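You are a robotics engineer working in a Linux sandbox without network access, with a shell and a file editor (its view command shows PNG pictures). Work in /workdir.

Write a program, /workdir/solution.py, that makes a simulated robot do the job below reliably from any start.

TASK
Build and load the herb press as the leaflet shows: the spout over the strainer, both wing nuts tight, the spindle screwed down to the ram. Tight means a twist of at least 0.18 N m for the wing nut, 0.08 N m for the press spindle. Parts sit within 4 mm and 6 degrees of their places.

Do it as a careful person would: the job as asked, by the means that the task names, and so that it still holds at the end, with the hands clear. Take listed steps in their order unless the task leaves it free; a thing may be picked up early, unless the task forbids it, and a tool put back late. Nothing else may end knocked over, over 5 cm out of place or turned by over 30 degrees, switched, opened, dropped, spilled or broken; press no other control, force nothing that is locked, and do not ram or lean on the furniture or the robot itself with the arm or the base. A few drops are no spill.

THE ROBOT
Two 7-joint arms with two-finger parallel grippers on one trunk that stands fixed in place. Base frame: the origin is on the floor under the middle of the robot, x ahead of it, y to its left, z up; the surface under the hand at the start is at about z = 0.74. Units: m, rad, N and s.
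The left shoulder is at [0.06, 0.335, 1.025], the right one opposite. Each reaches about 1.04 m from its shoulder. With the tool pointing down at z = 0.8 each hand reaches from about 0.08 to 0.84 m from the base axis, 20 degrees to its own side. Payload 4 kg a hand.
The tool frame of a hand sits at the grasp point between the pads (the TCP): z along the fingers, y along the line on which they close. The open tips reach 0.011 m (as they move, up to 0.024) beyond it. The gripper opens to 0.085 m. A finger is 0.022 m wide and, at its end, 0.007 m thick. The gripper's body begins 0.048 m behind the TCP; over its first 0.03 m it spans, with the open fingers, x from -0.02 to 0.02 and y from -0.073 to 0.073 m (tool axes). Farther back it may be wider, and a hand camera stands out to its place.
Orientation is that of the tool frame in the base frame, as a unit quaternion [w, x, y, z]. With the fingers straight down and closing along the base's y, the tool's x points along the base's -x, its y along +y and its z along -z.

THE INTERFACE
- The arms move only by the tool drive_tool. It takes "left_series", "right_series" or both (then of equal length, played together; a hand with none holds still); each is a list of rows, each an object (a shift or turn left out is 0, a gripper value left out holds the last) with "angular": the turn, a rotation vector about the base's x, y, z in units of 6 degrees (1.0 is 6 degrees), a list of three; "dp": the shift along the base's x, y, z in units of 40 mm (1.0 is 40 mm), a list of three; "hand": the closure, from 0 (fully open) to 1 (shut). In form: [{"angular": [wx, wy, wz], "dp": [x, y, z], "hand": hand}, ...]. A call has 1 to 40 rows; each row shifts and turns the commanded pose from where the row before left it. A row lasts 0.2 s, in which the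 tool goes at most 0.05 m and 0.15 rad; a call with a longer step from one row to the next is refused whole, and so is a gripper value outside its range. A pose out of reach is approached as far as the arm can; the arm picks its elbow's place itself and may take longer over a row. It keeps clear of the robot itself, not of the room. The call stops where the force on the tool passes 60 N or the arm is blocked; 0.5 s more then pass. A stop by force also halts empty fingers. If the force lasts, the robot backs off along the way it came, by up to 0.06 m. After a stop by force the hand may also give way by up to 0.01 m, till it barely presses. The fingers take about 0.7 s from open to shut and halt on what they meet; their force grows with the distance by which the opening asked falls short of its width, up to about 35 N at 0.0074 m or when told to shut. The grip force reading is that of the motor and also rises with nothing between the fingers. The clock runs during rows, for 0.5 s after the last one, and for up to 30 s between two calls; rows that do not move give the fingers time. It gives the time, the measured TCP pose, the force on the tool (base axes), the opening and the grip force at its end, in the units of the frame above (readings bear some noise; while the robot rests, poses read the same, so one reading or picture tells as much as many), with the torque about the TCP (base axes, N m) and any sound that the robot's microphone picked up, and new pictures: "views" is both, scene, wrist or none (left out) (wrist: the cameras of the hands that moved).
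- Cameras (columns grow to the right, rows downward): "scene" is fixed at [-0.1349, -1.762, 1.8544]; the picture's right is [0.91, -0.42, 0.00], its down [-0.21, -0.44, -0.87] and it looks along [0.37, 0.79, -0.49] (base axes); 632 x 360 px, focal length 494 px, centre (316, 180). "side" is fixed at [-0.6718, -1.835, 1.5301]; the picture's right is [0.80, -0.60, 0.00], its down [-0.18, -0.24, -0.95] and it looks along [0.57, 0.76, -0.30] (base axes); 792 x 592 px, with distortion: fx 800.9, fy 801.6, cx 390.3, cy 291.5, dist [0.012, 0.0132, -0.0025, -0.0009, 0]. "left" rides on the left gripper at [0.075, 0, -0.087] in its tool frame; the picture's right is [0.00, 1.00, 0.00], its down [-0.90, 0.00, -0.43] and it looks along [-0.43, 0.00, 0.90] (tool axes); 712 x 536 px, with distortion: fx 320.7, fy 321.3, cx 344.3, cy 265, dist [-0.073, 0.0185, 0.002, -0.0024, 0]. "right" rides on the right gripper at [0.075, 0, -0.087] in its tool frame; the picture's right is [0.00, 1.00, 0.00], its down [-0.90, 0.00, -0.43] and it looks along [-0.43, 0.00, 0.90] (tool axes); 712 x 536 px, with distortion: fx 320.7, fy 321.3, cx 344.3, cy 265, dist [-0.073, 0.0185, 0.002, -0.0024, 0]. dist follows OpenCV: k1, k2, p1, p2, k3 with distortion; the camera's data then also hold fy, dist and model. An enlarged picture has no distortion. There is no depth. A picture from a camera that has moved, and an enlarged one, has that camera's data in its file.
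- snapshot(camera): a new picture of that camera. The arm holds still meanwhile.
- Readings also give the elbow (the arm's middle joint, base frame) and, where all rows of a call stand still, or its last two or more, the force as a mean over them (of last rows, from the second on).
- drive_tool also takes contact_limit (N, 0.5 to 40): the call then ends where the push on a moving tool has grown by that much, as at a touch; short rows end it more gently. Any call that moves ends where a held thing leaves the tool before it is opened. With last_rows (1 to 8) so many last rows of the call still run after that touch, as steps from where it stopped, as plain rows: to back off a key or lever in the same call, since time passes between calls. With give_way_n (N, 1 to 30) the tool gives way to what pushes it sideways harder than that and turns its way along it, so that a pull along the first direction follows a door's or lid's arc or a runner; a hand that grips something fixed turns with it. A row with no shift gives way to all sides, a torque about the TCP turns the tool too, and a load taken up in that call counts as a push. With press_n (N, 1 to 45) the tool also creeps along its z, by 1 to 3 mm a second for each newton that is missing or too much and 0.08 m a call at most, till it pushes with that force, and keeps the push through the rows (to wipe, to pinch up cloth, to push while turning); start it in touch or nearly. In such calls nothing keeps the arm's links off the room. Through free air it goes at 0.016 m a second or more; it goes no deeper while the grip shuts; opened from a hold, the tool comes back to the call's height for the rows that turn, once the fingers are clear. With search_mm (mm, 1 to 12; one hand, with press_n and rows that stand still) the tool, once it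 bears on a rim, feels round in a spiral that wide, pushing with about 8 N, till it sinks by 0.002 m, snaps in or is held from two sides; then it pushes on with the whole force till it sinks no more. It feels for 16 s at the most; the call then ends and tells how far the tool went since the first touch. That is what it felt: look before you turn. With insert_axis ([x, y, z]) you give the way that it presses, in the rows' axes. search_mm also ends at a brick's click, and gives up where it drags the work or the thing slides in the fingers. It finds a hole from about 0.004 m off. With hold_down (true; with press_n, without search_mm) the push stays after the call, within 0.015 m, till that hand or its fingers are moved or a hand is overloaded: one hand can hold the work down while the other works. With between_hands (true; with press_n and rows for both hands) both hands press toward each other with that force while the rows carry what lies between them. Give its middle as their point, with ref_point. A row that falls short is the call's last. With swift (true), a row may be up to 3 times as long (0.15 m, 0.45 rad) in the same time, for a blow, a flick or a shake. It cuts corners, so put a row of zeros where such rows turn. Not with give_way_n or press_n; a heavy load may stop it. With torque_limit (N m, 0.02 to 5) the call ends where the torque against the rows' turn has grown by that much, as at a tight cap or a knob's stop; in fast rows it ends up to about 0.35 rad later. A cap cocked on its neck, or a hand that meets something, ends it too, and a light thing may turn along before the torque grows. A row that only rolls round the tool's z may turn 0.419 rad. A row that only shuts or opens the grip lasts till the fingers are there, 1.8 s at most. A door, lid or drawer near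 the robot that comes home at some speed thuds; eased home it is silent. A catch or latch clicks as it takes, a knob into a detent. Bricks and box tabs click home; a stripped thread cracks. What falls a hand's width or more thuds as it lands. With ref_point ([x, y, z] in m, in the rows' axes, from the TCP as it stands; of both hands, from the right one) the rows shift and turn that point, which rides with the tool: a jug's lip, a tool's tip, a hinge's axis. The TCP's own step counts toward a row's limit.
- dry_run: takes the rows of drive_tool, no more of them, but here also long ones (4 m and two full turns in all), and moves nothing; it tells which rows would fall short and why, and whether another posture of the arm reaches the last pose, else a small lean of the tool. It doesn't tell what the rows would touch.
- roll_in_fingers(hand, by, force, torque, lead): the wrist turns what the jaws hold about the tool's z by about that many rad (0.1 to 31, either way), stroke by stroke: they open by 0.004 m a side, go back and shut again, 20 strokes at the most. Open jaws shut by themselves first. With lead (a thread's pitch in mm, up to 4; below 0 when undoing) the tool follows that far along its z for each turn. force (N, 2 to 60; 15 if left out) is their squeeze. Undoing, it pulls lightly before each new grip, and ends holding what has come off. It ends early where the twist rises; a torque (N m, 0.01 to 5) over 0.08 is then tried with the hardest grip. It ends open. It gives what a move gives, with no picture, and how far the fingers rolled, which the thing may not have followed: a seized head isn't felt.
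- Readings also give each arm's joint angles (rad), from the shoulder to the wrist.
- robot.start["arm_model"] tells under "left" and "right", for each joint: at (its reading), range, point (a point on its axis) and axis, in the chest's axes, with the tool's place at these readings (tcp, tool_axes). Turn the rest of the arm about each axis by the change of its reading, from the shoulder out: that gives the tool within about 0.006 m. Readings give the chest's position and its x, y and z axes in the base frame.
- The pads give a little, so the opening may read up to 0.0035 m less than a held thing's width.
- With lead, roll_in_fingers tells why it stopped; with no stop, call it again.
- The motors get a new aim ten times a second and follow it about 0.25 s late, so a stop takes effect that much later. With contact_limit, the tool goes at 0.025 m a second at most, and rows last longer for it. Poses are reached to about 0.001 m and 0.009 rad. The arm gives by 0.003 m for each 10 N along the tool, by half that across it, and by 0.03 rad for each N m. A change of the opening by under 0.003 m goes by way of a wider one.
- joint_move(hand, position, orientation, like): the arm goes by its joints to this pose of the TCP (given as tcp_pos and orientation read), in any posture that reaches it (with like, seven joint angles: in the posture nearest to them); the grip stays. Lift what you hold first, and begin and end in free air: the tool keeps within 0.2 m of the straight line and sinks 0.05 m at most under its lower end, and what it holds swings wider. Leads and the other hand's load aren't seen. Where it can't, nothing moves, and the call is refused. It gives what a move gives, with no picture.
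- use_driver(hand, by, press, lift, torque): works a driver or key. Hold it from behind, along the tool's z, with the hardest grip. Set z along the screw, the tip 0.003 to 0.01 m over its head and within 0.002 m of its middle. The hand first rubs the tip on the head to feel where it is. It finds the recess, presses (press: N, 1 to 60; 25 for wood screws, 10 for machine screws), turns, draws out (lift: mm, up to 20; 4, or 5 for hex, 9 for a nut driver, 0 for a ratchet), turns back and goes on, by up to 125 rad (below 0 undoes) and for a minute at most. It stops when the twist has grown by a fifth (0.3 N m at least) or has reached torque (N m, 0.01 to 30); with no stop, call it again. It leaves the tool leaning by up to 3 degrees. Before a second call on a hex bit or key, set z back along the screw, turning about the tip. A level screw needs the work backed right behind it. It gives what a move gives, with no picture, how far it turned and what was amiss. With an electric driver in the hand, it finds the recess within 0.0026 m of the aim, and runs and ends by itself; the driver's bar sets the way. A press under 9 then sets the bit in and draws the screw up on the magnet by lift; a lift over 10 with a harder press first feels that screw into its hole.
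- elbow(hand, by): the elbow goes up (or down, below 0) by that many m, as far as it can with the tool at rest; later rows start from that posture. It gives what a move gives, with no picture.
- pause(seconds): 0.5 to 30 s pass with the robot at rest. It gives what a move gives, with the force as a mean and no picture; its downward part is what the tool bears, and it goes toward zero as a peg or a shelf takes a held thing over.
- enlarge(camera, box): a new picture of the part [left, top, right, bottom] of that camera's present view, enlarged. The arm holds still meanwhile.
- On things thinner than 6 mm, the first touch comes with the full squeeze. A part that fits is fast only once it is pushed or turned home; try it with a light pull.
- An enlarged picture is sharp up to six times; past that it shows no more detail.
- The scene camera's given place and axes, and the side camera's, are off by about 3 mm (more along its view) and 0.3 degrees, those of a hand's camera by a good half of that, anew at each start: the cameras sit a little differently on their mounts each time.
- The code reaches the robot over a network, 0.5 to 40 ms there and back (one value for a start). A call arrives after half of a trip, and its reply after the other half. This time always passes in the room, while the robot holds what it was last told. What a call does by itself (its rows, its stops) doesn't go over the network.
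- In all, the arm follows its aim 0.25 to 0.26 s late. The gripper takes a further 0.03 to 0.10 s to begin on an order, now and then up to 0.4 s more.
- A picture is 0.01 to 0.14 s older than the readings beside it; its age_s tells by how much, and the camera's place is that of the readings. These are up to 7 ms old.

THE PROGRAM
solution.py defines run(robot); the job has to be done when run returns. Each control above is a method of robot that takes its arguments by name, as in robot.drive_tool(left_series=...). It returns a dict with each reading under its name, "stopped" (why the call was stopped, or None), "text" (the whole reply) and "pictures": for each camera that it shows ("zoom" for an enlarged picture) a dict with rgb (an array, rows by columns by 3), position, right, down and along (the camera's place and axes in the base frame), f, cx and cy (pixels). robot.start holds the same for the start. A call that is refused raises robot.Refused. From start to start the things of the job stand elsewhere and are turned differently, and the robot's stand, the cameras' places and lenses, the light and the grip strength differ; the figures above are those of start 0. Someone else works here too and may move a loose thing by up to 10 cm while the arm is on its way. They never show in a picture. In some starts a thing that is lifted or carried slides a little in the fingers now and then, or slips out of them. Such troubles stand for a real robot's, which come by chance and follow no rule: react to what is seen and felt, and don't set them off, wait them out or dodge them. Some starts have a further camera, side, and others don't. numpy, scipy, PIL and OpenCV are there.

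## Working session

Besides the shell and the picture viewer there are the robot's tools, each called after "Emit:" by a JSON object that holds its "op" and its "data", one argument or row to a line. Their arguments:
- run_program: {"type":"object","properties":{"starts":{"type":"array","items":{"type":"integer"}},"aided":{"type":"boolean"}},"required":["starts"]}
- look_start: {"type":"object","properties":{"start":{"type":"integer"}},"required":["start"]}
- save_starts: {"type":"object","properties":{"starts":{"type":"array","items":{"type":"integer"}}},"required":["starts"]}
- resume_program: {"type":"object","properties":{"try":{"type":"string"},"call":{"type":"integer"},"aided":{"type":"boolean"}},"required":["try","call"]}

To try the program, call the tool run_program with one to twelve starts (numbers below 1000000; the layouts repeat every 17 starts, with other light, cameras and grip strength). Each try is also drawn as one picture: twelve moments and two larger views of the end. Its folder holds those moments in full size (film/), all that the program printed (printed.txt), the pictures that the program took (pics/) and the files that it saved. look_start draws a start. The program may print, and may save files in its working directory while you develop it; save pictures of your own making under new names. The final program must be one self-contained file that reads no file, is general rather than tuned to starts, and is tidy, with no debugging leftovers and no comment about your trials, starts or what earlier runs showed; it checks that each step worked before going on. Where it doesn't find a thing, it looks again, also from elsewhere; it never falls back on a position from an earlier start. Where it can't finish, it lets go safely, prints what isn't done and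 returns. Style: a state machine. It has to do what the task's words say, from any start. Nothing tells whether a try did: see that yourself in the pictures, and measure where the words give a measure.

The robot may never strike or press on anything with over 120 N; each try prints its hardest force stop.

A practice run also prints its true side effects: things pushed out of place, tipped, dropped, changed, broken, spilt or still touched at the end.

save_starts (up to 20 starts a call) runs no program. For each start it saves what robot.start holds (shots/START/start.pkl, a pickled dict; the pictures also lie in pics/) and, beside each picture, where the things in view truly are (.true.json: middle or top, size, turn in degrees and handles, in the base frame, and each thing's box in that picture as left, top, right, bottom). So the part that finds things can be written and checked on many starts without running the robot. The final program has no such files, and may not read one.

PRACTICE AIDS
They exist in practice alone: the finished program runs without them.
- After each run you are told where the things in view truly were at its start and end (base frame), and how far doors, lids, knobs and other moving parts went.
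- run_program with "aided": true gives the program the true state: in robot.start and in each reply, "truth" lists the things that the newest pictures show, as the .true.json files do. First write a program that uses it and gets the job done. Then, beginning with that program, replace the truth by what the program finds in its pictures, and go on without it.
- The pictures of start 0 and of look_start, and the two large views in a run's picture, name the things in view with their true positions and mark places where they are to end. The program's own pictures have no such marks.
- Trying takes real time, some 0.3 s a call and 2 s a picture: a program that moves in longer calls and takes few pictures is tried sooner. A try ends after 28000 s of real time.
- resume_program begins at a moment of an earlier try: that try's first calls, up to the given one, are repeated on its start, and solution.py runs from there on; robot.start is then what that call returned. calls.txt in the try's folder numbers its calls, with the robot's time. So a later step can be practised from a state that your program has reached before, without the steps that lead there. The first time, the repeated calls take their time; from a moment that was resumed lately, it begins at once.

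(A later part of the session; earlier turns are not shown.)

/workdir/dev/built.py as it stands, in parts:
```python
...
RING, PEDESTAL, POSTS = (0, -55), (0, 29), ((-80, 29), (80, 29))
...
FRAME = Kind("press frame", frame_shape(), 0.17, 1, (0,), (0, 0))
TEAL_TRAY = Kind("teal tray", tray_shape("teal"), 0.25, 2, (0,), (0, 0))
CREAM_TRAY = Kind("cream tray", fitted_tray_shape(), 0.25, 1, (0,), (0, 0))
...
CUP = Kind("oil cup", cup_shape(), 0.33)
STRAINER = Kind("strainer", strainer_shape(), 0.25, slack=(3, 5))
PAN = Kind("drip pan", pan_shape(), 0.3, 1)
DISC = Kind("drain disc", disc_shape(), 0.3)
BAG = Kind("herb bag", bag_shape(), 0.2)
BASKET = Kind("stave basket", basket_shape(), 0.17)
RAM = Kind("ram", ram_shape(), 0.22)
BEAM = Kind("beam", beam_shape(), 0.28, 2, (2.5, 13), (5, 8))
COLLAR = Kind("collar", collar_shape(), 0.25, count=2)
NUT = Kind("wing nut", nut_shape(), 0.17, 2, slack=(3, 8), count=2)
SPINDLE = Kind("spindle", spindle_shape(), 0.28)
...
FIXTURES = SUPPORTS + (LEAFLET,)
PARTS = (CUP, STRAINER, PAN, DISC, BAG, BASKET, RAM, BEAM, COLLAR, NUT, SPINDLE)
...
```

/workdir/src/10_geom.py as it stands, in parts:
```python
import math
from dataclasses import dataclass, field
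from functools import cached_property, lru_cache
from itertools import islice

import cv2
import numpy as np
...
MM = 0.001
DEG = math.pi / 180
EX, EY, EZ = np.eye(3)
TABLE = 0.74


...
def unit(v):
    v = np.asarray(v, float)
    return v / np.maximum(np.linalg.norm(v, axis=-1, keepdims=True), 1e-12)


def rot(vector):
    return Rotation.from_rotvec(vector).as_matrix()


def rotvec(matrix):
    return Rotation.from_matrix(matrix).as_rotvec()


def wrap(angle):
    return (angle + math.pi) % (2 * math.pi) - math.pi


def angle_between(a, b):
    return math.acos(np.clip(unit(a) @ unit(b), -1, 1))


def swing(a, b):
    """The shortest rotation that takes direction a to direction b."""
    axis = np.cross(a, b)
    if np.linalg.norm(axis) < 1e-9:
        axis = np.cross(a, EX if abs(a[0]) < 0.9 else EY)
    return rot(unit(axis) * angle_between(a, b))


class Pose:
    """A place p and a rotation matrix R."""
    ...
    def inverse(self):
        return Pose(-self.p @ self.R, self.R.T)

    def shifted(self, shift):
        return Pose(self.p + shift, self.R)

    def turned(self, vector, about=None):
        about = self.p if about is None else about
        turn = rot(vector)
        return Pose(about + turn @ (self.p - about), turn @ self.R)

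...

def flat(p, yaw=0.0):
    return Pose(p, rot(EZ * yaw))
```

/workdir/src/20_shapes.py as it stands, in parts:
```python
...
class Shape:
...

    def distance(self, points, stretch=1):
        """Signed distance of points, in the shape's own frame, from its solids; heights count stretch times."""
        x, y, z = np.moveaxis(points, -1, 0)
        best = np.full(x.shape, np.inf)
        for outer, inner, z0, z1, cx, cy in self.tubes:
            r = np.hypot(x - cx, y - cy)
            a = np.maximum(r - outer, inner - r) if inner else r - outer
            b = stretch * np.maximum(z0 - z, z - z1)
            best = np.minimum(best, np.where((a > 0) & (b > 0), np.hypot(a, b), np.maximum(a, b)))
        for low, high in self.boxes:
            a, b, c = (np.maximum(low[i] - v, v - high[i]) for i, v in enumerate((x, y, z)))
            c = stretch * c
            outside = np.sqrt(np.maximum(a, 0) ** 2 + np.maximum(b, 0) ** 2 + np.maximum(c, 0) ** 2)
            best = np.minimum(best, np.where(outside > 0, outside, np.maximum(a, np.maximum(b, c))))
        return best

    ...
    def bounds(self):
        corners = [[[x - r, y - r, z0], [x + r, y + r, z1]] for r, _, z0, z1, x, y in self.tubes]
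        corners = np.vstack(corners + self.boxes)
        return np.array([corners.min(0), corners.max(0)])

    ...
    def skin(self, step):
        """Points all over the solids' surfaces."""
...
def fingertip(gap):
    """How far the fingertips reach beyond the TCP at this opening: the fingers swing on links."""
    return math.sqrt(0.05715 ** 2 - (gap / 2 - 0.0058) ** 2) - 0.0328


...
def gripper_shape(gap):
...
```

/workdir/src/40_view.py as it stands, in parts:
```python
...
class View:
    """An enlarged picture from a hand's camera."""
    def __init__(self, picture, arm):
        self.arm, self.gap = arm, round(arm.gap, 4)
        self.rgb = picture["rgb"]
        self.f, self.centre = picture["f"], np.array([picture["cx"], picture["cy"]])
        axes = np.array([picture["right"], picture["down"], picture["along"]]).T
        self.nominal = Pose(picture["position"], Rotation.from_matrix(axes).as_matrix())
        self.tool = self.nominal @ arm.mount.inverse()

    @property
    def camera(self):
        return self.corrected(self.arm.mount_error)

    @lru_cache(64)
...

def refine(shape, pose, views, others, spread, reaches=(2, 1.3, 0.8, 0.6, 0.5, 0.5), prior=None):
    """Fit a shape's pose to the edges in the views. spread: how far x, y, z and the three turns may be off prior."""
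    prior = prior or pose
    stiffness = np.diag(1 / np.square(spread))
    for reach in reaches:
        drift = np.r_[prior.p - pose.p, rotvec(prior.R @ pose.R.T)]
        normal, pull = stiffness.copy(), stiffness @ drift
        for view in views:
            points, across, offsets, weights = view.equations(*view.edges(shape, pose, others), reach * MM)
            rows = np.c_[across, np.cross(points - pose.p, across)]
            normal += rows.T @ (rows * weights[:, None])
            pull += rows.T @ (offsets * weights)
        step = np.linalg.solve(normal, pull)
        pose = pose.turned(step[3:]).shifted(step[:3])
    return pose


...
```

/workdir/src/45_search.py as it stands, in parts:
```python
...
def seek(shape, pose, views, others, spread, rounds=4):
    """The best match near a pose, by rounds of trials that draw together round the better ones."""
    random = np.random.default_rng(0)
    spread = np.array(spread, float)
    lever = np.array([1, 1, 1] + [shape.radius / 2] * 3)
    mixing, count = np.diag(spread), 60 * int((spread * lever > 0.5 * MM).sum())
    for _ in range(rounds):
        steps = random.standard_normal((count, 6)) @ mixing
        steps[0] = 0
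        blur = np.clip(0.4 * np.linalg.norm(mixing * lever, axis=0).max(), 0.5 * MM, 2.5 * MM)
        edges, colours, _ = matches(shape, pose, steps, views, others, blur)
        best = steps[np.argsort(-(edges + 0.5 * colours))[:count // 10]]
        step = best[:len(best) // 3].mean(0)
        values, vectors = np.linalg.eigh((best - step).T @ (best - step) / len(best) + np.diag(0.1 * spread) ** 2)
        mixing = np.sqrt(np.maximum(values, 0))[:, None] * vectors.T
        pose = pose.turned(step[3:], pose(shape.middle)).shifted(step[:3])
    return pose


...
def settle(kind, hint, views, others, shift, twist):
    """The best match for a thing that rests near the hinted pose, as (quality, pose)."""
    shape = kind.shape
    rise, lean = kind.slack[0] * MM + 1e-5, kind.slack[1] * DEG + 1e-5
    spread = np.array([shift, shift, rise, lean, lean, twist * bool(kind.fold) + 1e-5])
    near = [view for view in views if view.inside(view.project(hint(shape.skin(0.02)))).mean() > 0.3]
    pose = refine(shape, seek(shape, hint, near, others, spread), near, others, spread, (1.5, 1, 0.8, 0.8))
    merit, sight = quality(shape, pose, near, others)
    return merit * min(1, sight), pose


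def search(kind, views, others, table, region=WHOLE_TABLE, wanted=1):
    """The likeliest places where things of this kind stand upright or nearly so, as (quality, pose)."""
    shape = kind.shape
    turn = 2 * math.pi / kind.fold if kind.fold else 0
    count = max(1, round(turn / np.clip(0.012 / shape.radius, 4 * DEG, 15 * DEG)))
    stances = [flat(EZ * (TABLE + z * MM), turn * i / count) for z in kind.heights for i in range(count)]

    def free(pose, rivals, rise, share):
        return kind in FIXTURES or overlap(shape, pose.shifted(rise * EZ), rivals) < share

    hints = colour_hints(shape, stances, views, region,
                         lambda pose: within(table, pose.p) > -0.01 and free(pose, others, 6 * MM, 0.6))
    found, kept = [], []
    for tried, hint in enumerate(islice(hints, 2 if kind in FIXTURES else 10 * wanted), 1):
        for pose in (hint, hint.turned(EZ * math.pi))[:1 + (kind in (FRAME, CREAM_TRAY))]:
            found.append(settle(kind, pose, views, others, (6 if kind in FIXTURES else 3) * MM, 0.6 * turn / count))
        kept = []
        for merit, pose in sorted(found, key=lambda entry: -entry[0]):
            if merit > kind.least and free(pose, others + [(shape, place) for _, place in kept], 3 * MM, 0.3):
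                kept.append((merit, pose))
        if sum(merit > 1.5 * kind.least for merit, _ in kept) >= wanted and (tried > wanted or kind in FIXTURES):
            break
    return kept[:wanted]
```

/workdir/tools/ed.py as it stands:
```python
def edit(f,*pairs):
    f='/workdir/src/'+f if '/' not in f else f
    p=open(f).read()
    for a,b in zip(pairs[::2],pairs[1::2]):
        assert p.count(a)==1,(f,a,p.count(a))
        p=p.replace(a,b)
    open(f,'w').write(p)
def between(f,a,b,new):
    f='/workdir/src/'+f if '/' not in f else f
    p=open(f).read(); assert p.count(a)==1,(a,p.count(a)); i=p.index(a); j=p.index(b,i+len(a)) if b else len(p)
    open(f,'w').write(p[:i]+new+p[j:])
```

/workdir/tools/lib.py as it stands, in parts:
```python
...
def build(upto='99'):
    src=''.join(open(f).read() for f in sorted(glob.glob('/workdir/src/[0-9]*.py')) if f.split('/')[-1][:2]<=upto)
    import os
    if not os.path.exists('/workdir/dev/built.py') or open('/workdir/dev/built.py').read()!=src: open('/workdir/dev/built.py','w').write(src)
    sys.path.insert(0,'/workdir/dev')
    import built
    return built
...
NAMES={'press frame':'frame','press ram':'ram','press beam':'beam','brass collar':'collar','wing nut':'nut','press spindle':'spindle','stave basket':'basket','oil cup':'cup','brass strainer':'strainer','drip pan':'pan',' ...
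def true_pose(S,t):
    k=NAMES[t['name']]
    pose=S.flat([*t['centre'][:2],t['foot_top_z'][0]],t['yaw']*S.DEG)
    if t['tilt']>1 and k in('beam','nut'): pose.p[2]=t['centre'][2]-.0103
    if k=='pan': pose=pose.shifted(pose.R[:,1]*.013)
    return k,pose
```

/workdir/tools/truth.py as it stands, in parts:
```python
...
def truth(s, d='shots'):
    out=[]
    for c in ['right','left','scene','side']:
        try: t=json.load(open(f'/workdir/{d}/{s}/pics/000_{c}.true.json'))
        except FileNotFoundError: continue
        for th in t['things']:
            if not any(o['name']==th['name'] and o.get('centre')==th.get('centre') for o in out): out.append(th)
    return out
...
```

```bash
cd /workdir && ls runs | head -30; cat runs/*/printed.txt | grep -oE "\['[^]]*\]|STOP.*" | sed -E 's/[0-9]+(\.[0-9]+)?/N/g' | sort | uniq -c | sort -rn | head -20; python - <<'E'
import pickle,numpy as np
np.set_printoptions(precision=3,suppress=True,linewidth=150)
for s in range(17):
    st=pickle.load(open(f'shots/{s}/start.pkl','rb'))
    print(s,np.array(st['left_joint angles']),np.array(st['right_joint angles']),st['left_tcp_pos'],st['right_tcp_pos'])
print(st.keys()); print(st['arm_model']['left']); print(st['arm_model']['right']); print({k:v for k,v in st['pictures']['left'].items() if k!='rgb'})
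E
```

```text
002_start0
003_start0
004_start14
005_start14
006_start14
007_start11
008_start11
009_start11
010_start11
011_start0
011_start10
011_start3
011_start5
012_start1
012_start11
012_start12
012_start13
012_start15
012_start16
012_start2
012_start4
012_start6
012_start7
012_start8
012_start9
      3 ['stopped in row N (right hand): the torque grew by the amount asked; the commanded pose is now the measured one']
      3 ['fingers rolled: N', 'strokes: N']
      1 ['Refused', 'start']
0 [-0.079  0.494 -0.661  1.33   0.3    1.417  2.571] [-0.635  0.604 -1.396  1.445  0.593  1.574  2.421] [0.513, 0.1791, 1.0414] [0.4747, -0.265, 1.0701]
1 [-0.471  0.552 -1.175  1.398  0.504  1.518  2.468] [-0.274  0.543 -0.955  1.363  0.438  1.456  2.48 ] [0.49, 0.2356, 1.0636] [0.506, -0.1985, 1.0449]
2 [-0.649  0.569 -1.253  1.609  0.55   1.368  2.47 ] [-0.33   0.539 -0.962  1.457  0.443  1.375  2.491] [0.4689, 0.2754, 1.0133] [0.4995, -0.2139, 1.0207]
3 [ 0.136  0.59  -0.525  1.272  0.29   1.353  2.492] [ 0.789  0.302  1.244  1.644 -0.29   1.403 -2.651] [0.5312, 0.114, 1.0002] [0.4358, -0.3836, 1.0612]
4 [ 0.272  0.368 -0.41   1.241  0.145  1.562  2.482] [-0.827  0.527 -1.457  1.473  0.524  1.599  2.545] [0.4493, 0.0977, 1.1067] [0.4485, -0.3073, 1.094]
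5 [ 0.056  0.255 -0.482  1.449  0.117  1.466  2.606] [-0.155  0.531 -0.813  1.321  0.38   1.447  2.506] [0.4291, 0.165, 1.0914] [0.5129, -0.1793, 1.0441]
6 [ 0.36   0.412 -0.328  1.353  0.131  1.398  2.456] [ 2.059 -0.691  1.339  1.679  0.672  1.634  2.405] [0.4536, 0.0753, 1.0485] [0.4219, -0.3431, 1.0674]
7 [ 0.108  0.295 -0.478  1.431  0.134  1.449  2.557] [-0.482  0.316 -1.112  1.552  0.284  1.449  2.496] [0.4362, 0.1454, 1.0812] [0.4129, -0.2029, 1.0813]
8 [-0.019  0.286 -0.621  1.393  0.166  1.515  2.55 ] [-0.686  0.585 -1.393  1.489  0.576  1.541  2.449] [0.4318, 0.158, 1.1036] [0.4676, -0.2768, 1.0637]
9 [-0.075  0.272 -0.648  1.471  0.164  1.454  2.567] [-0.438  0.545 -1.038  1.548  0.48   1.323  2.487] [0.4271, 0.17, 1.086] [0.4892, -0.2377, 1.0041]
10 [ 0.281  0.649 -0.518  0.962  0.304  1.593  2.442] [-0.826  0.552 -1.478  1.496  0.548  1.585  2.515] [0.5404, 0.0588, 1.0618] [0.4491, -0.3063, 1.0853]
11 [ 0.288  0.37  -0.393  1.251  0.14   1.546  2.482] [-0.609  0.572 -1.281  1.513  0.55   1.464  2.456] [0.4498, 0.0954, 1.1015] [0.4759, -0.2626, 1.0427]
12 [ 0.67   0.34  -0.122  1.573  0.044  1.23   2.342] [ 2.028 -0.682  1.321  1.676  0.66   1.642  2.424] [0.3749, 0.0301, 1.0076] [0.417, -0.3489, 1.0727]
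13 [-0.883  0.757 -1.494  1.471  0.756  1.59   2.578] [-0.017  0.346 -0.695  1.421  0.22   1.454  2.468] [0.4949, 0.3849, 1.0357] [0.4384, -0.1388, 1.0776]
14 [-0.162  0.387 -0.511  1.578  0.197  1.227  2.756] [-0.012  0.351 -0.677  1.485  0.222  1.381  2.466] [0.4855, 0.2442, 1.0012] [0.4383, -0.1396, 1.0542]
15 [-0.08   0.52  -0.703  1.321  0.332  1.417  2.534] [-0.686  0.668 -1.438  1.58   0.665  1.48   2.354] [0.5159, 0.1709, 1.0368] [0.4692, -0.2744, 1.0254]
16 [ 0.037  0.188 -0.401  1.497  0.073  1.47   2.702] [-0.023  0.309 -0.661  1.389  0.188  1.504  2.515] [0.4169, 0.1939, 1.0979] [0.4345, -0.1501, 1.098]
dict_keys(['stopped', 'text', 'time_s', 'left_tcp_pos', 'left_orientation', 'left_ft_force', 'left_moment', 'left_finger_gap', 'left_gripper_force', 'left_joint angles', 'left_elbow', 'right_tcp_pos', 'right_orientation', 'right_ft_force', 'right_moment', 'right_finger_gap', 'right_gripper_force', 'right_joint angles', 'right_elbow', 'chest position', 'chest axes', 'pictures', 'arm_model'])
{'at': [0.03683, 0.18867, -0.40143, 1.49767, 0.07365, 1.47027, 2.70229], 'range': [[-3.05433, 3.05433], [-2.19911, 2.19911], [-3.05433, 3.05433], [0.03491, 2.53073], [-3.05433, 3.05433], [-2.04204, 2.04204], [-3.05433, 3.05433]], 'point': [[0.06, 0.33, -0.1284], [0.0602, 0.3354, 0.0], [0.0999, 0.3403, 0.2066], [0.1366, 0.3331, 0.4138], [0.3216, 0.2391, 0.3933], [0.417, 0.1941, 0.3827], [0.4169, 0.1939, 0.2152]], 'axis': [[0.0, 0.0, -1.0], [0.0368, 0.9993, 0.0], [0.1874, -0.0069, 0.9823], [0.4175, 0.9057, -0.0733], [0.9005, -0.4232, -0.1004], [0.4253, 0.9051, -0.0001], [0.0, -0.0001, -1.0]], 'slides': [False, False, False, False, False, False, False], 'tcp': [0.4169, 0.1939, 0.0732], 'tool_axes': [[-1.0, 0.0, 0.0], [0.0001, 1.0, -0.0001], [0.0, -0.0001, -1.0]]}
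{'at': [-0.02339, 0.30962, -0.66096, 1.38981, 0.1885, 1.50517, 2.51502], 'range': [[-3.05433, 3.05433], [-2.19911, 2.19911], [-3.05433, 3.05433], [0.03491, 2.53073], [-3.05433, 3.05433], [-2.04204, 2.04204], [-3.05433, 3.05433]], 'point': [[0.06, -0.33, -0.1284], [0.0599, -0.3354, 0.0], [0.1238, -0.3432, 0.2004], [0.1843, -0.3396, 0.402], [0.3491, -0.2125, 0.3896], [0.4347, -0.1504, 0.3827], [0.4346, -0.1502, 0.2152]], 'axis': [[0.0, 0.0, 1.0], [0.0234, 0.9997, 0.0], [-0.3046, 0.0071, -0.9525], [-0.5661, 0.8028, 0.187], [-0.8083, -0.5852, 0.0652], [-0.5864, 0.81, 0.0001], [-0.0002, -0.0003, 1.0]], 'slides': [False, False, False, False, False, False, False], 'tcp': [0.4346, -0.1502, 0.0732], 'tool_axes': [[-1.0, 0.0, -0.0002], [0.0, 1.0, 0.0003], [0.0002, 0.0003, -1.0]]}
{'position': array([0.342, 0.194, 1.186]), 'right': array([0.001, 1.   , 0.002]), 'down': array([ 0.902, -0.001,  0.432]), 'along': array([ 0.432,  0.001, -0.902]), 'f': 320.7, 'cx': 344.3, 'cy': 265.0, 'fy': 321.3, 'dist': array([-0.073,  0.018,  0.002, -0.002,  0.   ]), 'model': 'radial', 'age_s': 0.117}
```

```bash
cd /workdir && python - <<'E'
import sys; sys.path.insert(0,'tools')
from ed import *
edit('10_geom.py','''from dataclasses import dataclass, field
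from functools import cached_property, lru_cache
from itertools import islice
''','''from dataclasses import dataclass, field
from enum import Enum, auto
from functools import cached_property, lru_cache
from itertools import islice, product
''','''TABLE = 0.74
''','''DOWN = np.diag([-1.0, 1.0, -1.0])
TABLE = 0.74
''','''def flat(p, yaw=0.0):
    return Pose(p, rot(EZ * yaw))
''','''def flat(p, yaw=0.0):
    return Pose(p, rot(EZ * yaw))


def upright(pose):
    return Pose(pose.p, swing(pose.axis, EZ) @ pose.R)


def mean_pose(poses):
    turns = Rotation.from_matrix([pose.R for pose in poses])
    return Pose(np.mean([pose.p for pose in poses], axis=0), turns.mean().as_matrix())
''')
edit('20_shapes.py','''    def distance(self, points, stretch=1):
        """Signed distance of points, in the shape's own frame, from its solids; heights count stretch times."""
        x, y, z = np.moveaxis(points, -1, 0)
        best = np.full(x.shape, np.inf)
''','''    def distance(self, points, stretch=1, filled=False):
        """Signed distance of points, in the shape's own frame, from its solids.

        Heights count stretch times. With filled, all that lies under a solid counts as solid too.
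        """
        x, y, z = np.moveaxis(points, -1, 0)
        best = np.full(x.shape, np.inf)
''','''            b = stretch * np.maximum(z0 - z, z - z1)
''','''            b = stretch * np.maximum(z0 - filled - z, z - z1)
''','''            a, b, c = (np.maximum(low[i] - v, v - high[i]) for i, v in enumerate((x, y, z)))
            c = stretch * c
''','''            a, b = np.maximum(low[0] - x, x - high[0]), np.maximum(low[1] - y, y - high[1])
            c = stretch * np.maximum(low[2] - filled - z, z - high[2])
''')
edit('40_view.py','''        axes = np.array([picture["right"], picture["down"], picture["along"]]).T
        self.nominal = Pose(picture["position"], Rotation.from_matrix(axes).as_matrix())
        self.tool = self.nominal @ arm.mount.inverse()

''','''        axes = np.array([picture["right"], picture["down"], picture["along"]]).T
        self.nominal = Pose(picture["position"], Rotation.from_matrix(axes).as_matrix())

    @property
    def tool(self):
        return self.nominal @ self.arm.mount.inverse()

''','''def refine(shape, pose, views, others, spread, reaches=(2, 1.3, 0.8, 0.6, 0.5, 0.5), prior=None):
    """Fit a shape's pose to the edges in the views. spread: how far x, y, z and the three turns may be off prior."""
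    prior = prior or pose
    stiffness = np.diag(1 / np.square(spread))
''','''def freedom(shifts, turns, axes=np.eye(3)):
    """How far a pose may be off, in mm along and degrees about three axes, as a matrix of shifts and turns."""
    return np.diag(np.r_[np.multiply(shifts, MM), np.multiply(turns, DEG)] + 1e-5) @ np.kron(np.eye(2), axes.T)


def refine(shape, pose, views, others, spread, reaches=(2, 1.3, 0.8, 0.6, 0.5, 0.5), prior=None):
    """Fit a shape's pose to the edges in the views; it may be off the prior by the spread, which is a freedom."""
    prior = prior or pose
    stiffness = np.linalg.inv(spread.T @ spread)
''')
edit('45_search.py','''    spread = np.array(spread, float)
    lever = np.array([1, 1, 1] + [shape.radius / 2] * 3)
    mixing, count = np.diag(spread), 60 * int((spread * lever > 0.5 * MM).sum())
''','''    lever = np.array([1, 1, 1] + [shape.radius / 2] * 3)
    mixing, count = spread, 60 * max(1, int((np.linalg.norm(spread * lever, axis=1) > 0.5 * MM).sum()))
''','''/ len(best) + np.diag(0.1 * spread) ** 2)''','''/ len(best) + 0.01 * spread.T @ spread)''',
'''    rise, lean = kind.slack[0] * MM + 1e-5, kind.slack[1] * DEG + 1e-5
    spread = np.array([shift, shift, rise, lean, lean, twist * bool(kind.fold) + 1e-5])
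''','''    rise, lean = kind.slack
    spread = freedom((shift, shift, rise), (lean, lean, twist * bool(kind.fold)))
''','''(6 if kind in FIXTURES else 3) * MM, 0.6 * turn / count))''','''6 if kind in FIXTURES else 3, 0.6 * turn / count / DEG))''')
E
cat > src/50_arm.py <<'E'


# ---------------------------------------------------------------- arms

OPEN = 0.085
WRIST = 0.3095
NEAREST, FARTHEST, EASY_REACH = 0.28, 0.731, 0.715
STILL = [{}, {}]


class Setback(Exception):
    """Something did not go as planned."""


class Arm:
    """One arm, with its gripper and its camera."""

    def __init__(self, robot, hand):
        self.robot, self.hand = robot, hand
        self.side = 1 if hand == "left" else -1
        self.shoulder = np.add(robot.start["chest position"], [0.06, 0.335 * self.side, 0])
        self.lens = robot.start["pictures"][hand]
        self.mounts, self.mount, self.mount_error, self.wood = [], None, Pose(), None
        self.read(robot.start)

    def read(self, reply):
        def reading(name):
            return np.array(reply[f"{self.hand}_{name}"])
        self.tool = Pose(reading("tcp_pos"), Rotation.from_quat(np.roll(reading("orientation"), -1)).as_matrix())
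        self.gap, self.joints = float(reading("finger_gap")), reading("joint angles")
        self.force, self.moment = reading("ft_force"), reading("moment")
        self.reply = reply  # dev
        return reply["stopped"]

    def look(self, point=None, radius=0.05, box=None):
        """A picture of all that the camera sees, or of what lies within the radius of a point."""
        size = np.array(self.lens["rgb"].shape[1::-1])
        if point is not None:
            x, y, depth = (self.tool @ self.mount).local(point)
            ray = np.array([x, y]) / max(depth, 0.03)
            middle = [self.lens["cx"], self.lens["cy"]] + self.lens["f"] * ray * (1 + self.lens["dist"][0] * ray @ ray)
            half = size * np.clip(self.lens["f"] * radius / max(depth, 0.03) / size[1], 0.1, 0.5)
            middle = np.clip(middle, half, size - half)
            box = [*(middle - half), *(middle + half)]
        reply = self.robot.enlarge(camera=self.hand, box=[int(v) for v in box or (0, 0, *size)])
        view = View(reply["pictures"]["zoom"], self)
        if len(self.mounts) < 30:
            self.mounts.append(self.tool.inverse() @ view.nominal)
            self.mount = mean_pose(self.mounts)
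        self.tool = view.tool
        return view

    # What the arm can do

    def stretch(self, pose):
        """The line from the shoulder to the wrist."""
        return pose.p - WRIST * pose.axis - self.shoulder

    def heading(self, pose):
        x, y, _ = self.stretch(pose)
        return math.atan2(y, x)

    def roll(self, pose):
        """About where the last joint stands at this pose."""
        return wrap(2.9 + self.side * (self.heading(pose) - pose.yaw))

    def rolled(self, point, roll):
        """The tool pointing down at a point, with the last joint at about this angle."""
        pose = Pose(point, DOWN)
        return pose.turned(EZ * self.side * (self.roll(pose) - roll))

    def strain(self, pose):
        """How awkward a pose is for this arm; infinite where it is out of reach."""
        length, across = np.linalg.norm(self.stretch(pose)), -self.side * pose.p[1]
        if not NEAREST < length < FARTHEST or across > 0.27:
            return math.inf
        return (max(length - 0.65, 0) / 0.045) ** 3 + (max(abs(self.roll(pose)) - 2, 0) / 0.45) ** 2 + (
            max(across, 0) / 0.15) ** 2

    def within_reach(self, pose, limit=EASY_REACH):
        """The pose, leaning as far as it must for the wrist to get there."""
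        for _ in range(6):
            line = self.stretch(pose)
            excess = np.linalg.norm(line) - np.clip(np.linalg.norm(line), NEAREST, limit)
            lever = np.cross(pose.axis, unit(line))
            pose = pose.turned(lever * np.clip(excess / WRIST / max(lever @ lever, 0.1), -0.2, 0.2))
        return pose

    def sweep(self, start, goal):
        """Poses along the line from start to goal, turning the way that the last joint allows."""
        left = start.R.T @ swing(goal.axis, start.axis) @ goal.R
        roll = math.atan2(left[1, 0], left[0, 0])
        last_joint = self.joints[6] + self.side * (self.heading(goal) - self.heading(self.tool) + roll)
        if abs(last_joint) > math.pi and abs(roll) > 0.3:
            roll -= math.copysign(2 * math.pi, last_joint * self.side)
        turn = math.hypot(roll, angle_between(start.axis, goal.axis))
        count = math.ceil(max(np.linalg.norm(goal.p - start.p) / 0.04, turn / 0.13, 1))
        return [Pose(start.p + t * (goal.p - start.p),
                     swing(start.axis, start.axis + t * (goal.axis - start.axis)) @ start.R @ rot(EZ * roll * t))
                for t in np.arange(count + 1) / count]

    # Moving

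    def rows(self, poses, step=0.045, turn_step=0.145):
        """The rows that take the tool from where it stands through the poses."""
        rows = []
        for a, b in zip([self.tool, *poses], poses):
            shift, turn = b.p - a.p, rotvec(b.R @ a.R.T)
            count = math.ceil(max(np.linalg.norm(shift) / step, np.linalg.norm(turn) / turn_step, 1))
            rows += [{"dp": (shift / count / 0.04).tolist(), "angular": (turn / count / (6 * DEG)).tolist()}] * count
        return rows

    @staticmethod
    def opening(gap):
        return {"hand": float(np.clip(1 - gap / OPEN, 0, 1))}

    def drive(self, rows, **options):
        """Play the rows; gives the reason where they were stopped."""
        for first in range(0, len(rows), 40):
            stopped = self.read(self.robot.drive_tool(**{f"{self.hand}_series": rows[first:first + 40]}, **options))
            trace(self, len(rows), options)  # dev
            if stopped:
                return stopped
        return None

    def follow(self, poses, gap=None):
        """Move through free air, and come to rest."""
        rows = self.rows(poses) + STILL
        if gap is not None:
            rows[0] = rows[0] | self.opening(gap)
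        stopped = self.drive(rows)
        if stopped:
            raise Setback(f"the {self.hand} arm was stopped: {stopped}")

    def go(self, pose, within=0.6 * MM):
        """Move a short way to a pose, and correct what is left."""
        for _ in range(4):
            off = pose.p - self.tool.p
            if np.linalg.norm(off * [1, 1, 0.5]) < within and np.linalg.norm(rotvec(pose.R @ self.tool.R.T)) < 0.012:
                return
            self.follow([pose])
        if np.linalg.norm(pose.p - self.tool.p) > within + 3 * MM:
            raise Setback(f"the {self.hand} arm falls short")

    def feel(self, shift, force, step=1.5 * MM, **options):
        """Move by a shift until the tool meets this force; tells whether it did."""
        return bool(self.drive(self.rows([self.tool.shifted(shift)], step), contact_limit=force, **options))

    def set_gap(self, gap):
        self.drive([self.opening(gap)])

    def rest(self, seconds=0.6):
        self.read(self.robot.pause(seconds=seconds))
E
cat > src/60_plan.py <<'E'


# ---------------------------------------------------------------- planning

@dataclass(eq=False)
class Thing:
    kind: Kind
    pose: Pose
    views: list = field(default_factory=list)
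    seated: bool = False

    @property
    def middle(self):
        return self.pose(self.kind.shape.middle)


@dataclass(eq=False)
class Step:
    """A picture of the leaflet: a kind of part and its place on the frame, in mm.

    entry: how far it slides in or over. guide: the part whose middle it has to meet, if not the frame itself.
    pitch, travel, twist: a thread's lead, about how far it is screwed down, and the torque to leave it with, in N m.
    """
    kind: Kind
    spot: tuple
    height: float
    entry: float
    guide: Kind = None
    pitch: float = 0
    travel: float = 0
    twist: float = 0
    thing: Thing = None


def leaflet_steps():
    return [
        Step(CUP, RING, 12, 6),
        Step(STRAINER, RING, 34, 8, CUP),
        Step(PAN, PEDESTAL, 58, 5),
        Step(DISC, PEDESTAL, 67, 9, PAN),
        Step(BAG, PEDESTAL, 78, 1, DISC),
        Step(BASKET, PEDESTAL, 67, 36, DISC),
        Step(RAM, PEDESTAL, 103, 19, BASKET),
        Step(BEAM, PEDESTAL, 153, 33),
        *(Step(COLLAR, post, 169, 17) for post in POSTS),
        *(Step(NUT, post, 185.5, 1, pitch=1.5, travel=7.5, twist=0.32) for post in POSTS),
        Step(SPINDLE, PEDESTAL, 172, 1, BEAM, pitch=5, travel=27, twist=0.2),
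    ]


@dataclass(eq=False)
class Grip:
    """The tool's pose in the frame of the thing that it holds."""
    pose: Pose
    width: float
    cost: float


# Ways to hold each part: the width, the place along its x, the headings of the jaws in degrees, the heights of the
# fingertips (the best first) and a cost.
HOLDS = {
    CUP: [(46, 0, [0], [12], 0)],
    STRAINER: [(50, 0, [0], [5], 0)],
    PAN: [(7.4, 0, range(0, 360, 15), [10.3], 0)],
    DISC: [(50.4, 0, [0], [1.5, 4], 0)],
    BAG: [(48, 0, [0], [5], 0)],
    BASKET: [(58.5, 0, [0], [32], 0)],
    RAM: [(23.7, 0, [0], [24], 0)],
    BEAM: [(37.6, 0, [0], [2, 7], 0), (21.4, 33, [0, 180], [2, 7], 1), (21.4, 48, [0, 180], [2, 7], 2)],
    COLLAR: [(22.6, 0, [0], [1.3, 3.5], 0)],
    NUT: [(19, 0, [0], [1.3, 4], 0), (19, 0, [-22, 22], [1.3, 4], 1.5)],
    SPINDLE: [(50.5, 0, [0], [52, 42], 0)],
}
LEANS = (0, -12, 12, -24, 24, -36)
ROOM = 12 * MM


@lru_cache(None)
def grips(kind):
    found = []
    for width, x, headings, heights, cost in HOLDS[kind]:
        for heading, (rank, height), lean in product(headings, enumerate(heights), LEANS):
            turn, sin = rot(-EY * lean * DEG) @ DOWN, math.sin(lean * DEG)
            tips = np.array([12 * sin, 0, height + 11 * abs(sin)]) * MM
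            pose = flat(EX * x * MM, heading * DEG) @ Pose(tips - fingertip(width * MM) * turn[:, 2], turn)
            if kind.shape.distance(pose(hand_points(width * MM + 8 * MM))).min() > 0.5 * MM:
                found.append(Grip(pose, width * MM, cost + rank + (lean / 13) ** 2))
    return found


def hand_points(gap):
    return gripper_shape(round(min(gap, OPEN), 3)).skin(6 * MM)


def alike(pose, fold):
    """The poses in which a thing looks the same as in this one."""
    count = fold or 24
    return [pose @ flat((0, 0, 0), 2 * math.pi * i / count) for i in range(count)]


def clearance(points, others, stretch=8, most=ROOM):
    """How far the points keep from the table and from the others. Heights count stretch times."""
    low, high = points.min(0), points.max(0)
    least = min(most, stretch * (low[2] - TABLE))
    for shape, pose in others:
        middle = pose(shape.middle)
        if np.linalg.norm(middle - np.clip(middle, low, high)) < shape.radius + most:
            local = pose.local(points)
            near = local[((local > shape.bounds[0] - [most, most, 1]) & (local < shape.bounds[1] + most)).all(1)]
            if len(near):
                least = min(least, shape.distance(near, stretch, filled=True).min())
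    return least


def tightness(tool, gaps, others):
    """A cost for the want of room round the hand at this pose, with its fingers at each of the gaps."""
    room = clearance(tool(np.vstack([hand_points(gap) for gap in gaps])), others)
    return 8 * (1 - room / ROOM) ** 2 + 30 * (room < 2 * MM) if room > -1 * MM else math.inf


def cheapest(options, extra_cost):
    """The least sum of a known cost and one that takes time to tell, with its option."""
    best = (math.inf, None)
    for cost, option in sorted(options, key=lambda entry: entry[0]):
        if cost >= best[0]:
            break
        best = min(best, (cost + extra_cost(option), option), key=lambda entry: entry[0])
    return best


def plan_taking(arm, thing, grip, others):
    """The cost of the best way to take a thing with this grip, and that way: the tool's pose and its opening."""
    options = []
    for pose in alike(thing.pose, thing.kind.fold):
        tool = pose @ grip.pose
        cost = arm.strain(tool) + 0.02 * abs(wrap(tool.yaw - arm.tool.yaw))
        options += [(cost + extra, (tool, grip.width + spare)) for spare, extra in ((14 * MM, 0), (7 * MM, 1.5))]
    return cheapest(options, lambda way: tightness(way[0], (way[1], grip.width), others))


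def plan_placing(arm, grip, place, fold, others, step=None):
    """The cost of the best way to leave a held thing at a place, and the thing's pose there."""
    threaded = step is not None and step.pitch > 0
    if threaded and angle_between(grip.pose.axis, -EZ) > 4 * DEG:
        return math.inf, None
    above = ((step.entry if step else 0) + 2) * MM * EZ
    options = []
    for pose in alike(place, 0 if threaded else fold):
        tool = pose @ grip.pose
        if threaded:
            cost = arm.strain(arm.rolled(tool.p + above, 0)) + 3 * wrap(arm.roll(tool) + 2.1 * arm.side) ** 2
        else:
            cost = max(arm.strain(tool), arm.strain(tool.shifted(above))) + 0.02 * abs(wrap(tool.yaw - arm.tool.yaw))
        options.append((cost, pose))
    return cheapest(options, lambda pose: tightness(pose @ grip.pose, (grip.width, grip.width + 9 * MM), others))


def route(arm, goal, points, others):
    """Poses up, across and down to the goal, at the least height that clears the others. points: the hand and load."""
    start, best = arm.tool, (-math.inf, None)
    for height in np.arange(min(start.p[2], goal.p[2]), max(start.p[2], goal.p[2], 1.06) + 0.02, 0.015):
        top, end = (pose.shifted(EZ * max(height - pose.p[2], 0)) for pose in (start, goal))
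        level = [arm.within_reach(pose) for pose in arm.sweep(top, end)]
        halfway = [Pose((a.p + b.p) / 2, a.R) for a, b in zip(level, level[1:])]
        room = math.inf
        for pose in level + halfway:
            room = min(room, clearance(pose(points), others, 1.3, 22 * MM))
            if room < best[0]:
                break
        if room > best[0]:
            up = [arm.within_reach(pose) for pose in arm.sweep(start, top)[1:]]
            down = [arm.within_reach(end.shifted(t * (goal.p - end.p))) for t in (0, 0.33, 0.67)]
            best = room, (up if top.p[2] > start.p[2] else []) + level + (down if end.p[2] > goal.p[2] else []) + [goal]
        if room >= 22 * MM:
            break
    return best[1]
E
cat > dev/t15.py <<'E'
import sys; sys.path.insert(0,'/workdir/tools')
from lib import *
S=build('60'); from built import *
import time,types
K=dict(frame=FRAME,teal=TEAL_TRAY,cream=CREAM_TRAY,cup=CUP,strainer=STRAINER,pan=PAN,disc=DISC,bag=BAG,basket=BASKET,ram=RAM,beam=BEAM,collar=COLLAR,nut=NUT,spindle=SPINDLE)
print({k.name:len(grips(k)) for k in PARTS},len(hand_points(0.05)))
for s in map(int,sys.argv[1:]):
    st=pickle.load(open(f'shots/{s}/start.pkl','rb')); robot=types.SimpleNamespace(start=st); t0=time.time()
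    arms=[Arm(robot,h) for h in('left','right')]
    things=[Thing(K[true_pose(S,t)[0]],true_pose(S,t)[1]) for t in truth(s) if t['name'] in NAMES]
    frame=[t for t in things if t.kind is FRAME][0]; out=[]
    for step in leaflet_steps():
        place=frame.pose@flat(np.array([*step.spot,step.height])*MM); best=(math.inf,None); bp=math.inf; bq=math.inf
        cand=[t for t in things if t.kind is step.kind and not t.seated]
        for t in cand:
            others=[(o.kind.shape,o.pose) for o in things if o is not t]
            for arm in arms:
                for g in grips(step.kind):
                    if g.cost>best[0]: continue
                    c1,way=plan_taking(arm,t,g,others); bp=min(bp,c1+g.cost)
                    c2,pose=plan_placing(arm,g,place,step.kind.fold,others,step); bq=min(bq,c2+g.cost)
                    if g.cost+c1+c2<best[0]: best=(g.cost+c1+c2,(t,arm,g,c1,c2,way,pose))
        n=step.kind.name.split()[-1]
        if not cand: continue
        if best[1]:
            t,arm,g,c1,c2,way,pose=best[1]
            d=np.linalg.norm(arm.stretch((pose@g.pose).shifted(EZ*(step.entry+2)*MM)))
            out.append(f"{n} {arm.hand[0]} {g.cost:.0f}+{c1:.0f}+{c2:.0f}"+(f" d{d:.3f}" if d>.71 else ''))
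        else: t=cand[0]; out.append(f"{n} RELAY {bp:.0f},{bq:.0f}")
        t.pose=place; t.seated=True
    print(s,'%.0fs'%(time.time()-t0),'; '.join(out),flush=True)
E
python -c "import sys; sys.path.insert(0,'tools'); import lib; lib.build('60')"
export OMP_NUM_THREADS=1 OPENBLAS_NUM_THREADS=1; (python dev/t15.py 0 1 2 3 4 5 6 7 > /tmp/a.txt 2>&1 &  python dev/t15.py 8 9 10 11 12 13 14 15 16 > /tmp/b.txt 2>&1; wait); cat /tmp/a.txt /tmp/b.txt
```

```text
{'oil cup': 6, 'strainer': 6, 'drip pan': 144, 'drain disc': 12, 'herb bag': 6, 'stave basket': 6, 'ram': 6, 'beam': 60, 'collar': 12, 'wing nut': 36, 'spindle': 12} 4666
0 17s cup l 0+0+0; strainer l 0+1+6; pan l 0+0+1; disc r 0+1+3; bag r 0+0+0; basket l 3+0+1; ram r 0+0+0; beam r 1+0+0; collar r 1+0+2; collar r 0+0+2; nut r 0+0+2; nut r 2+5+0; spindle r 0+0+0
1 13s cup l 0+0+0; strainer l 1+0+6; pan l 0+0+0; disc l 0+0+3; bag l 0+0+0; basket r 0+0+0; ram r 0+0+0; beam r 0+0+0; collar l 0+0+2; collar r 0+0+2; nut l 0+0+0; nut r 2+38+0; spindle r 0+0+0
2 11s cup l 0+0+0; strainer l 0+0+6; pan l 0+0+0; disc l 0+0+3; bag l 0+1+0; basket r 0+0+0; ram r 0+0+0; beam r 1+0+0; collar r 0+0+2; collar l 0+0+2; nut r 0+0+0; nut l 0+6+0; spindle r 0+0+0
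3 13s cup r 0+2+0; strainer r 0+0+6; pan l 1+0+1; disc r 0+1+3; bag l 1+0+1; basket r 0+0+0; ram r 0+0+0; beam r 0+0+0; collar r 0+0+2; collar r 0+0+2; nut r 2+2+0; nut r 0+5+0; spindle r 0+0+0
4 16s cup l 0+0+0; strainer r 0+0+6; pan l 0+0+0; disc l 0+1+3; bag l 0+0+0; basket r 0+0+0; ram r 0+0+0; beam r 2+0+0; collar r 0+0+2; collar r 0+2+2; nut r 0+0+0; nut r 0+1+1; spindle r 0+0+0
5 10s cup l 0+0+0; strainer l 3+1+6; pan l 0+0+0; disc l 0+0+3; bag l 1+0+0; basket r 1+0+0; ram r 0+0+0; beam r 1+0+0; collar r 0+0+2; collar r 1+0+2; nut r 0+0+0; nut RELAY 4,0; spindle RELAY 4,0
6 12s cup r 0+0+0; strainer l 1+0+6; pan l 0+0+0; disc l 0+0+3; bag l 0+0+0; basket r 0+0+0; ram r 0+0+0; beam r 0+0+0; collar r 0+0+2; collar r 0+2+2; nut r 0+0+0; nut r 0+0+1; spindle r 0+0+0
7 18s cup l 0+0+0; strainer l 0+0+6; pan l 1+0+0; disc l 1+0+3; bag l 3+0+1; basket r 1+0+0; ram r 1+0+0; beam r 1+0+0; collar r 1+0+3; collar r 4+5+2; nut RELAY 5,1; nut RELAY 44,0; spindle r 0+0+6 d0.730
{'oil cup': 6, 'strainer': 6, 'drip pan': 144, 'drain disc': 12, 'herb bag': 6, 'stave basket': 6, 'ram': 6, 'beam': 60, 'collar': 12, 'wing nut': 36, 'spindle': 12} 4666
8 10s cup l 0+0+0; strainer l 0+0+6; pan l 0+0+0; disc l 0+0+3; bag l 0+0+0; basket l 0+0+1; ram r 1+0+0; beam r 3+0+0; collar l 0+0+2; collar r 0+0+2; nut l 0+0+0; nut r 0+3+1; spindle RELAY 0,4
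9 15s cup l 0+0+0; strainer l 0+0+6; pan l 1+0+0; disc l 1+0+3; bag l 1+0+0; basket r 1+0+0; ram r 1+0+0; beam r 1+0+1; collar r 3+0+2; collar r 2+1+2; nut l 0+1+1; nut RELAY 46,1; spindle r 1+2+5 d0.728
10 16s cup l 0+0+0; strainer l 1+1+5; pan l 0+0+0; disc l 4+5+5; bag l 0+0+0; basket r 0+0+0; ram r 0+0+0; beam r 0+0+0; collar r 0+0+2; collar r 0+0+2; nut r 0+0+0; nut r 2+39+0; spindle r 0+0+0
11 10s cup l 0+0+0; strainer l 0+0+6; pan l 0+0+0; disc l 0+0+3; bag l 0+0+0; basket r 0+0+0; ram r 0+0+0; beam r 0+0+0; collar l 0+1+2; collar r 0+0+2; nut l 0+0+0; nut r 0+0+0; spindle r 0+0+0
12 12s cup r 0+0+0; strainer l 0+0+6; pan l 0+0+0; disc l 0+0+3; bag r 0+0+0; basket r 0+0+0; ram r 0+0+0; beam r 1+0+0; collar r 0+0+2; collar r 2+2+2; nut r 0+0+0; nut RELAY 1,0; spindle r 0+0+0
13 15s cup l 0+0+0; strainer l 1+0+5; pan l 0+0+0; disc l 0+0+3; bag l 1+4+0; basket l 3+0+0; ram l 1+0+0; beam l 2+0+0; collar l 0+0+2; collar l 0+0+2; nut r 0+40+0; nut RELAY inf,0; spindle r 0+0+2
14 9s cup l 0+0+0; strainer l 0+0+6; pan l 0+0+0; disc l 0+0+3; bag l 0+0+0; basket r 1+0+1; ram l 0+0+0; beam r 1+0+1; collar l 0+0+2; collar r 1+4+2; nut l 0+0+0; nut RELAY 45,0; spindle l 0+1+0
15 11s cup r 0+0+0; strainer l 0+0+6; pan l 1+0+1; disc l 1+0+4; bag l 1+0+1; basket r 1+0+0; ram r 0+0+0; beam r 0+0+0; collar r 0+0+2; collar r 1+0+2; nut r 0+0+0; nut r 2+4+0; spindle r 0+0+0
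16 16s cup l 0+0+0; strainer l 0+0+6; pan l 0+0+0; disc l 0+0+3; bag l 0+0+0; basket l 0+1+0; ram r 1+0+0; beam r 1+0+0; collar r 0+0+2; collar r 1+1+3; nut l 0+0+0; nut l 0+0+1; spindle l 0+1+0
```

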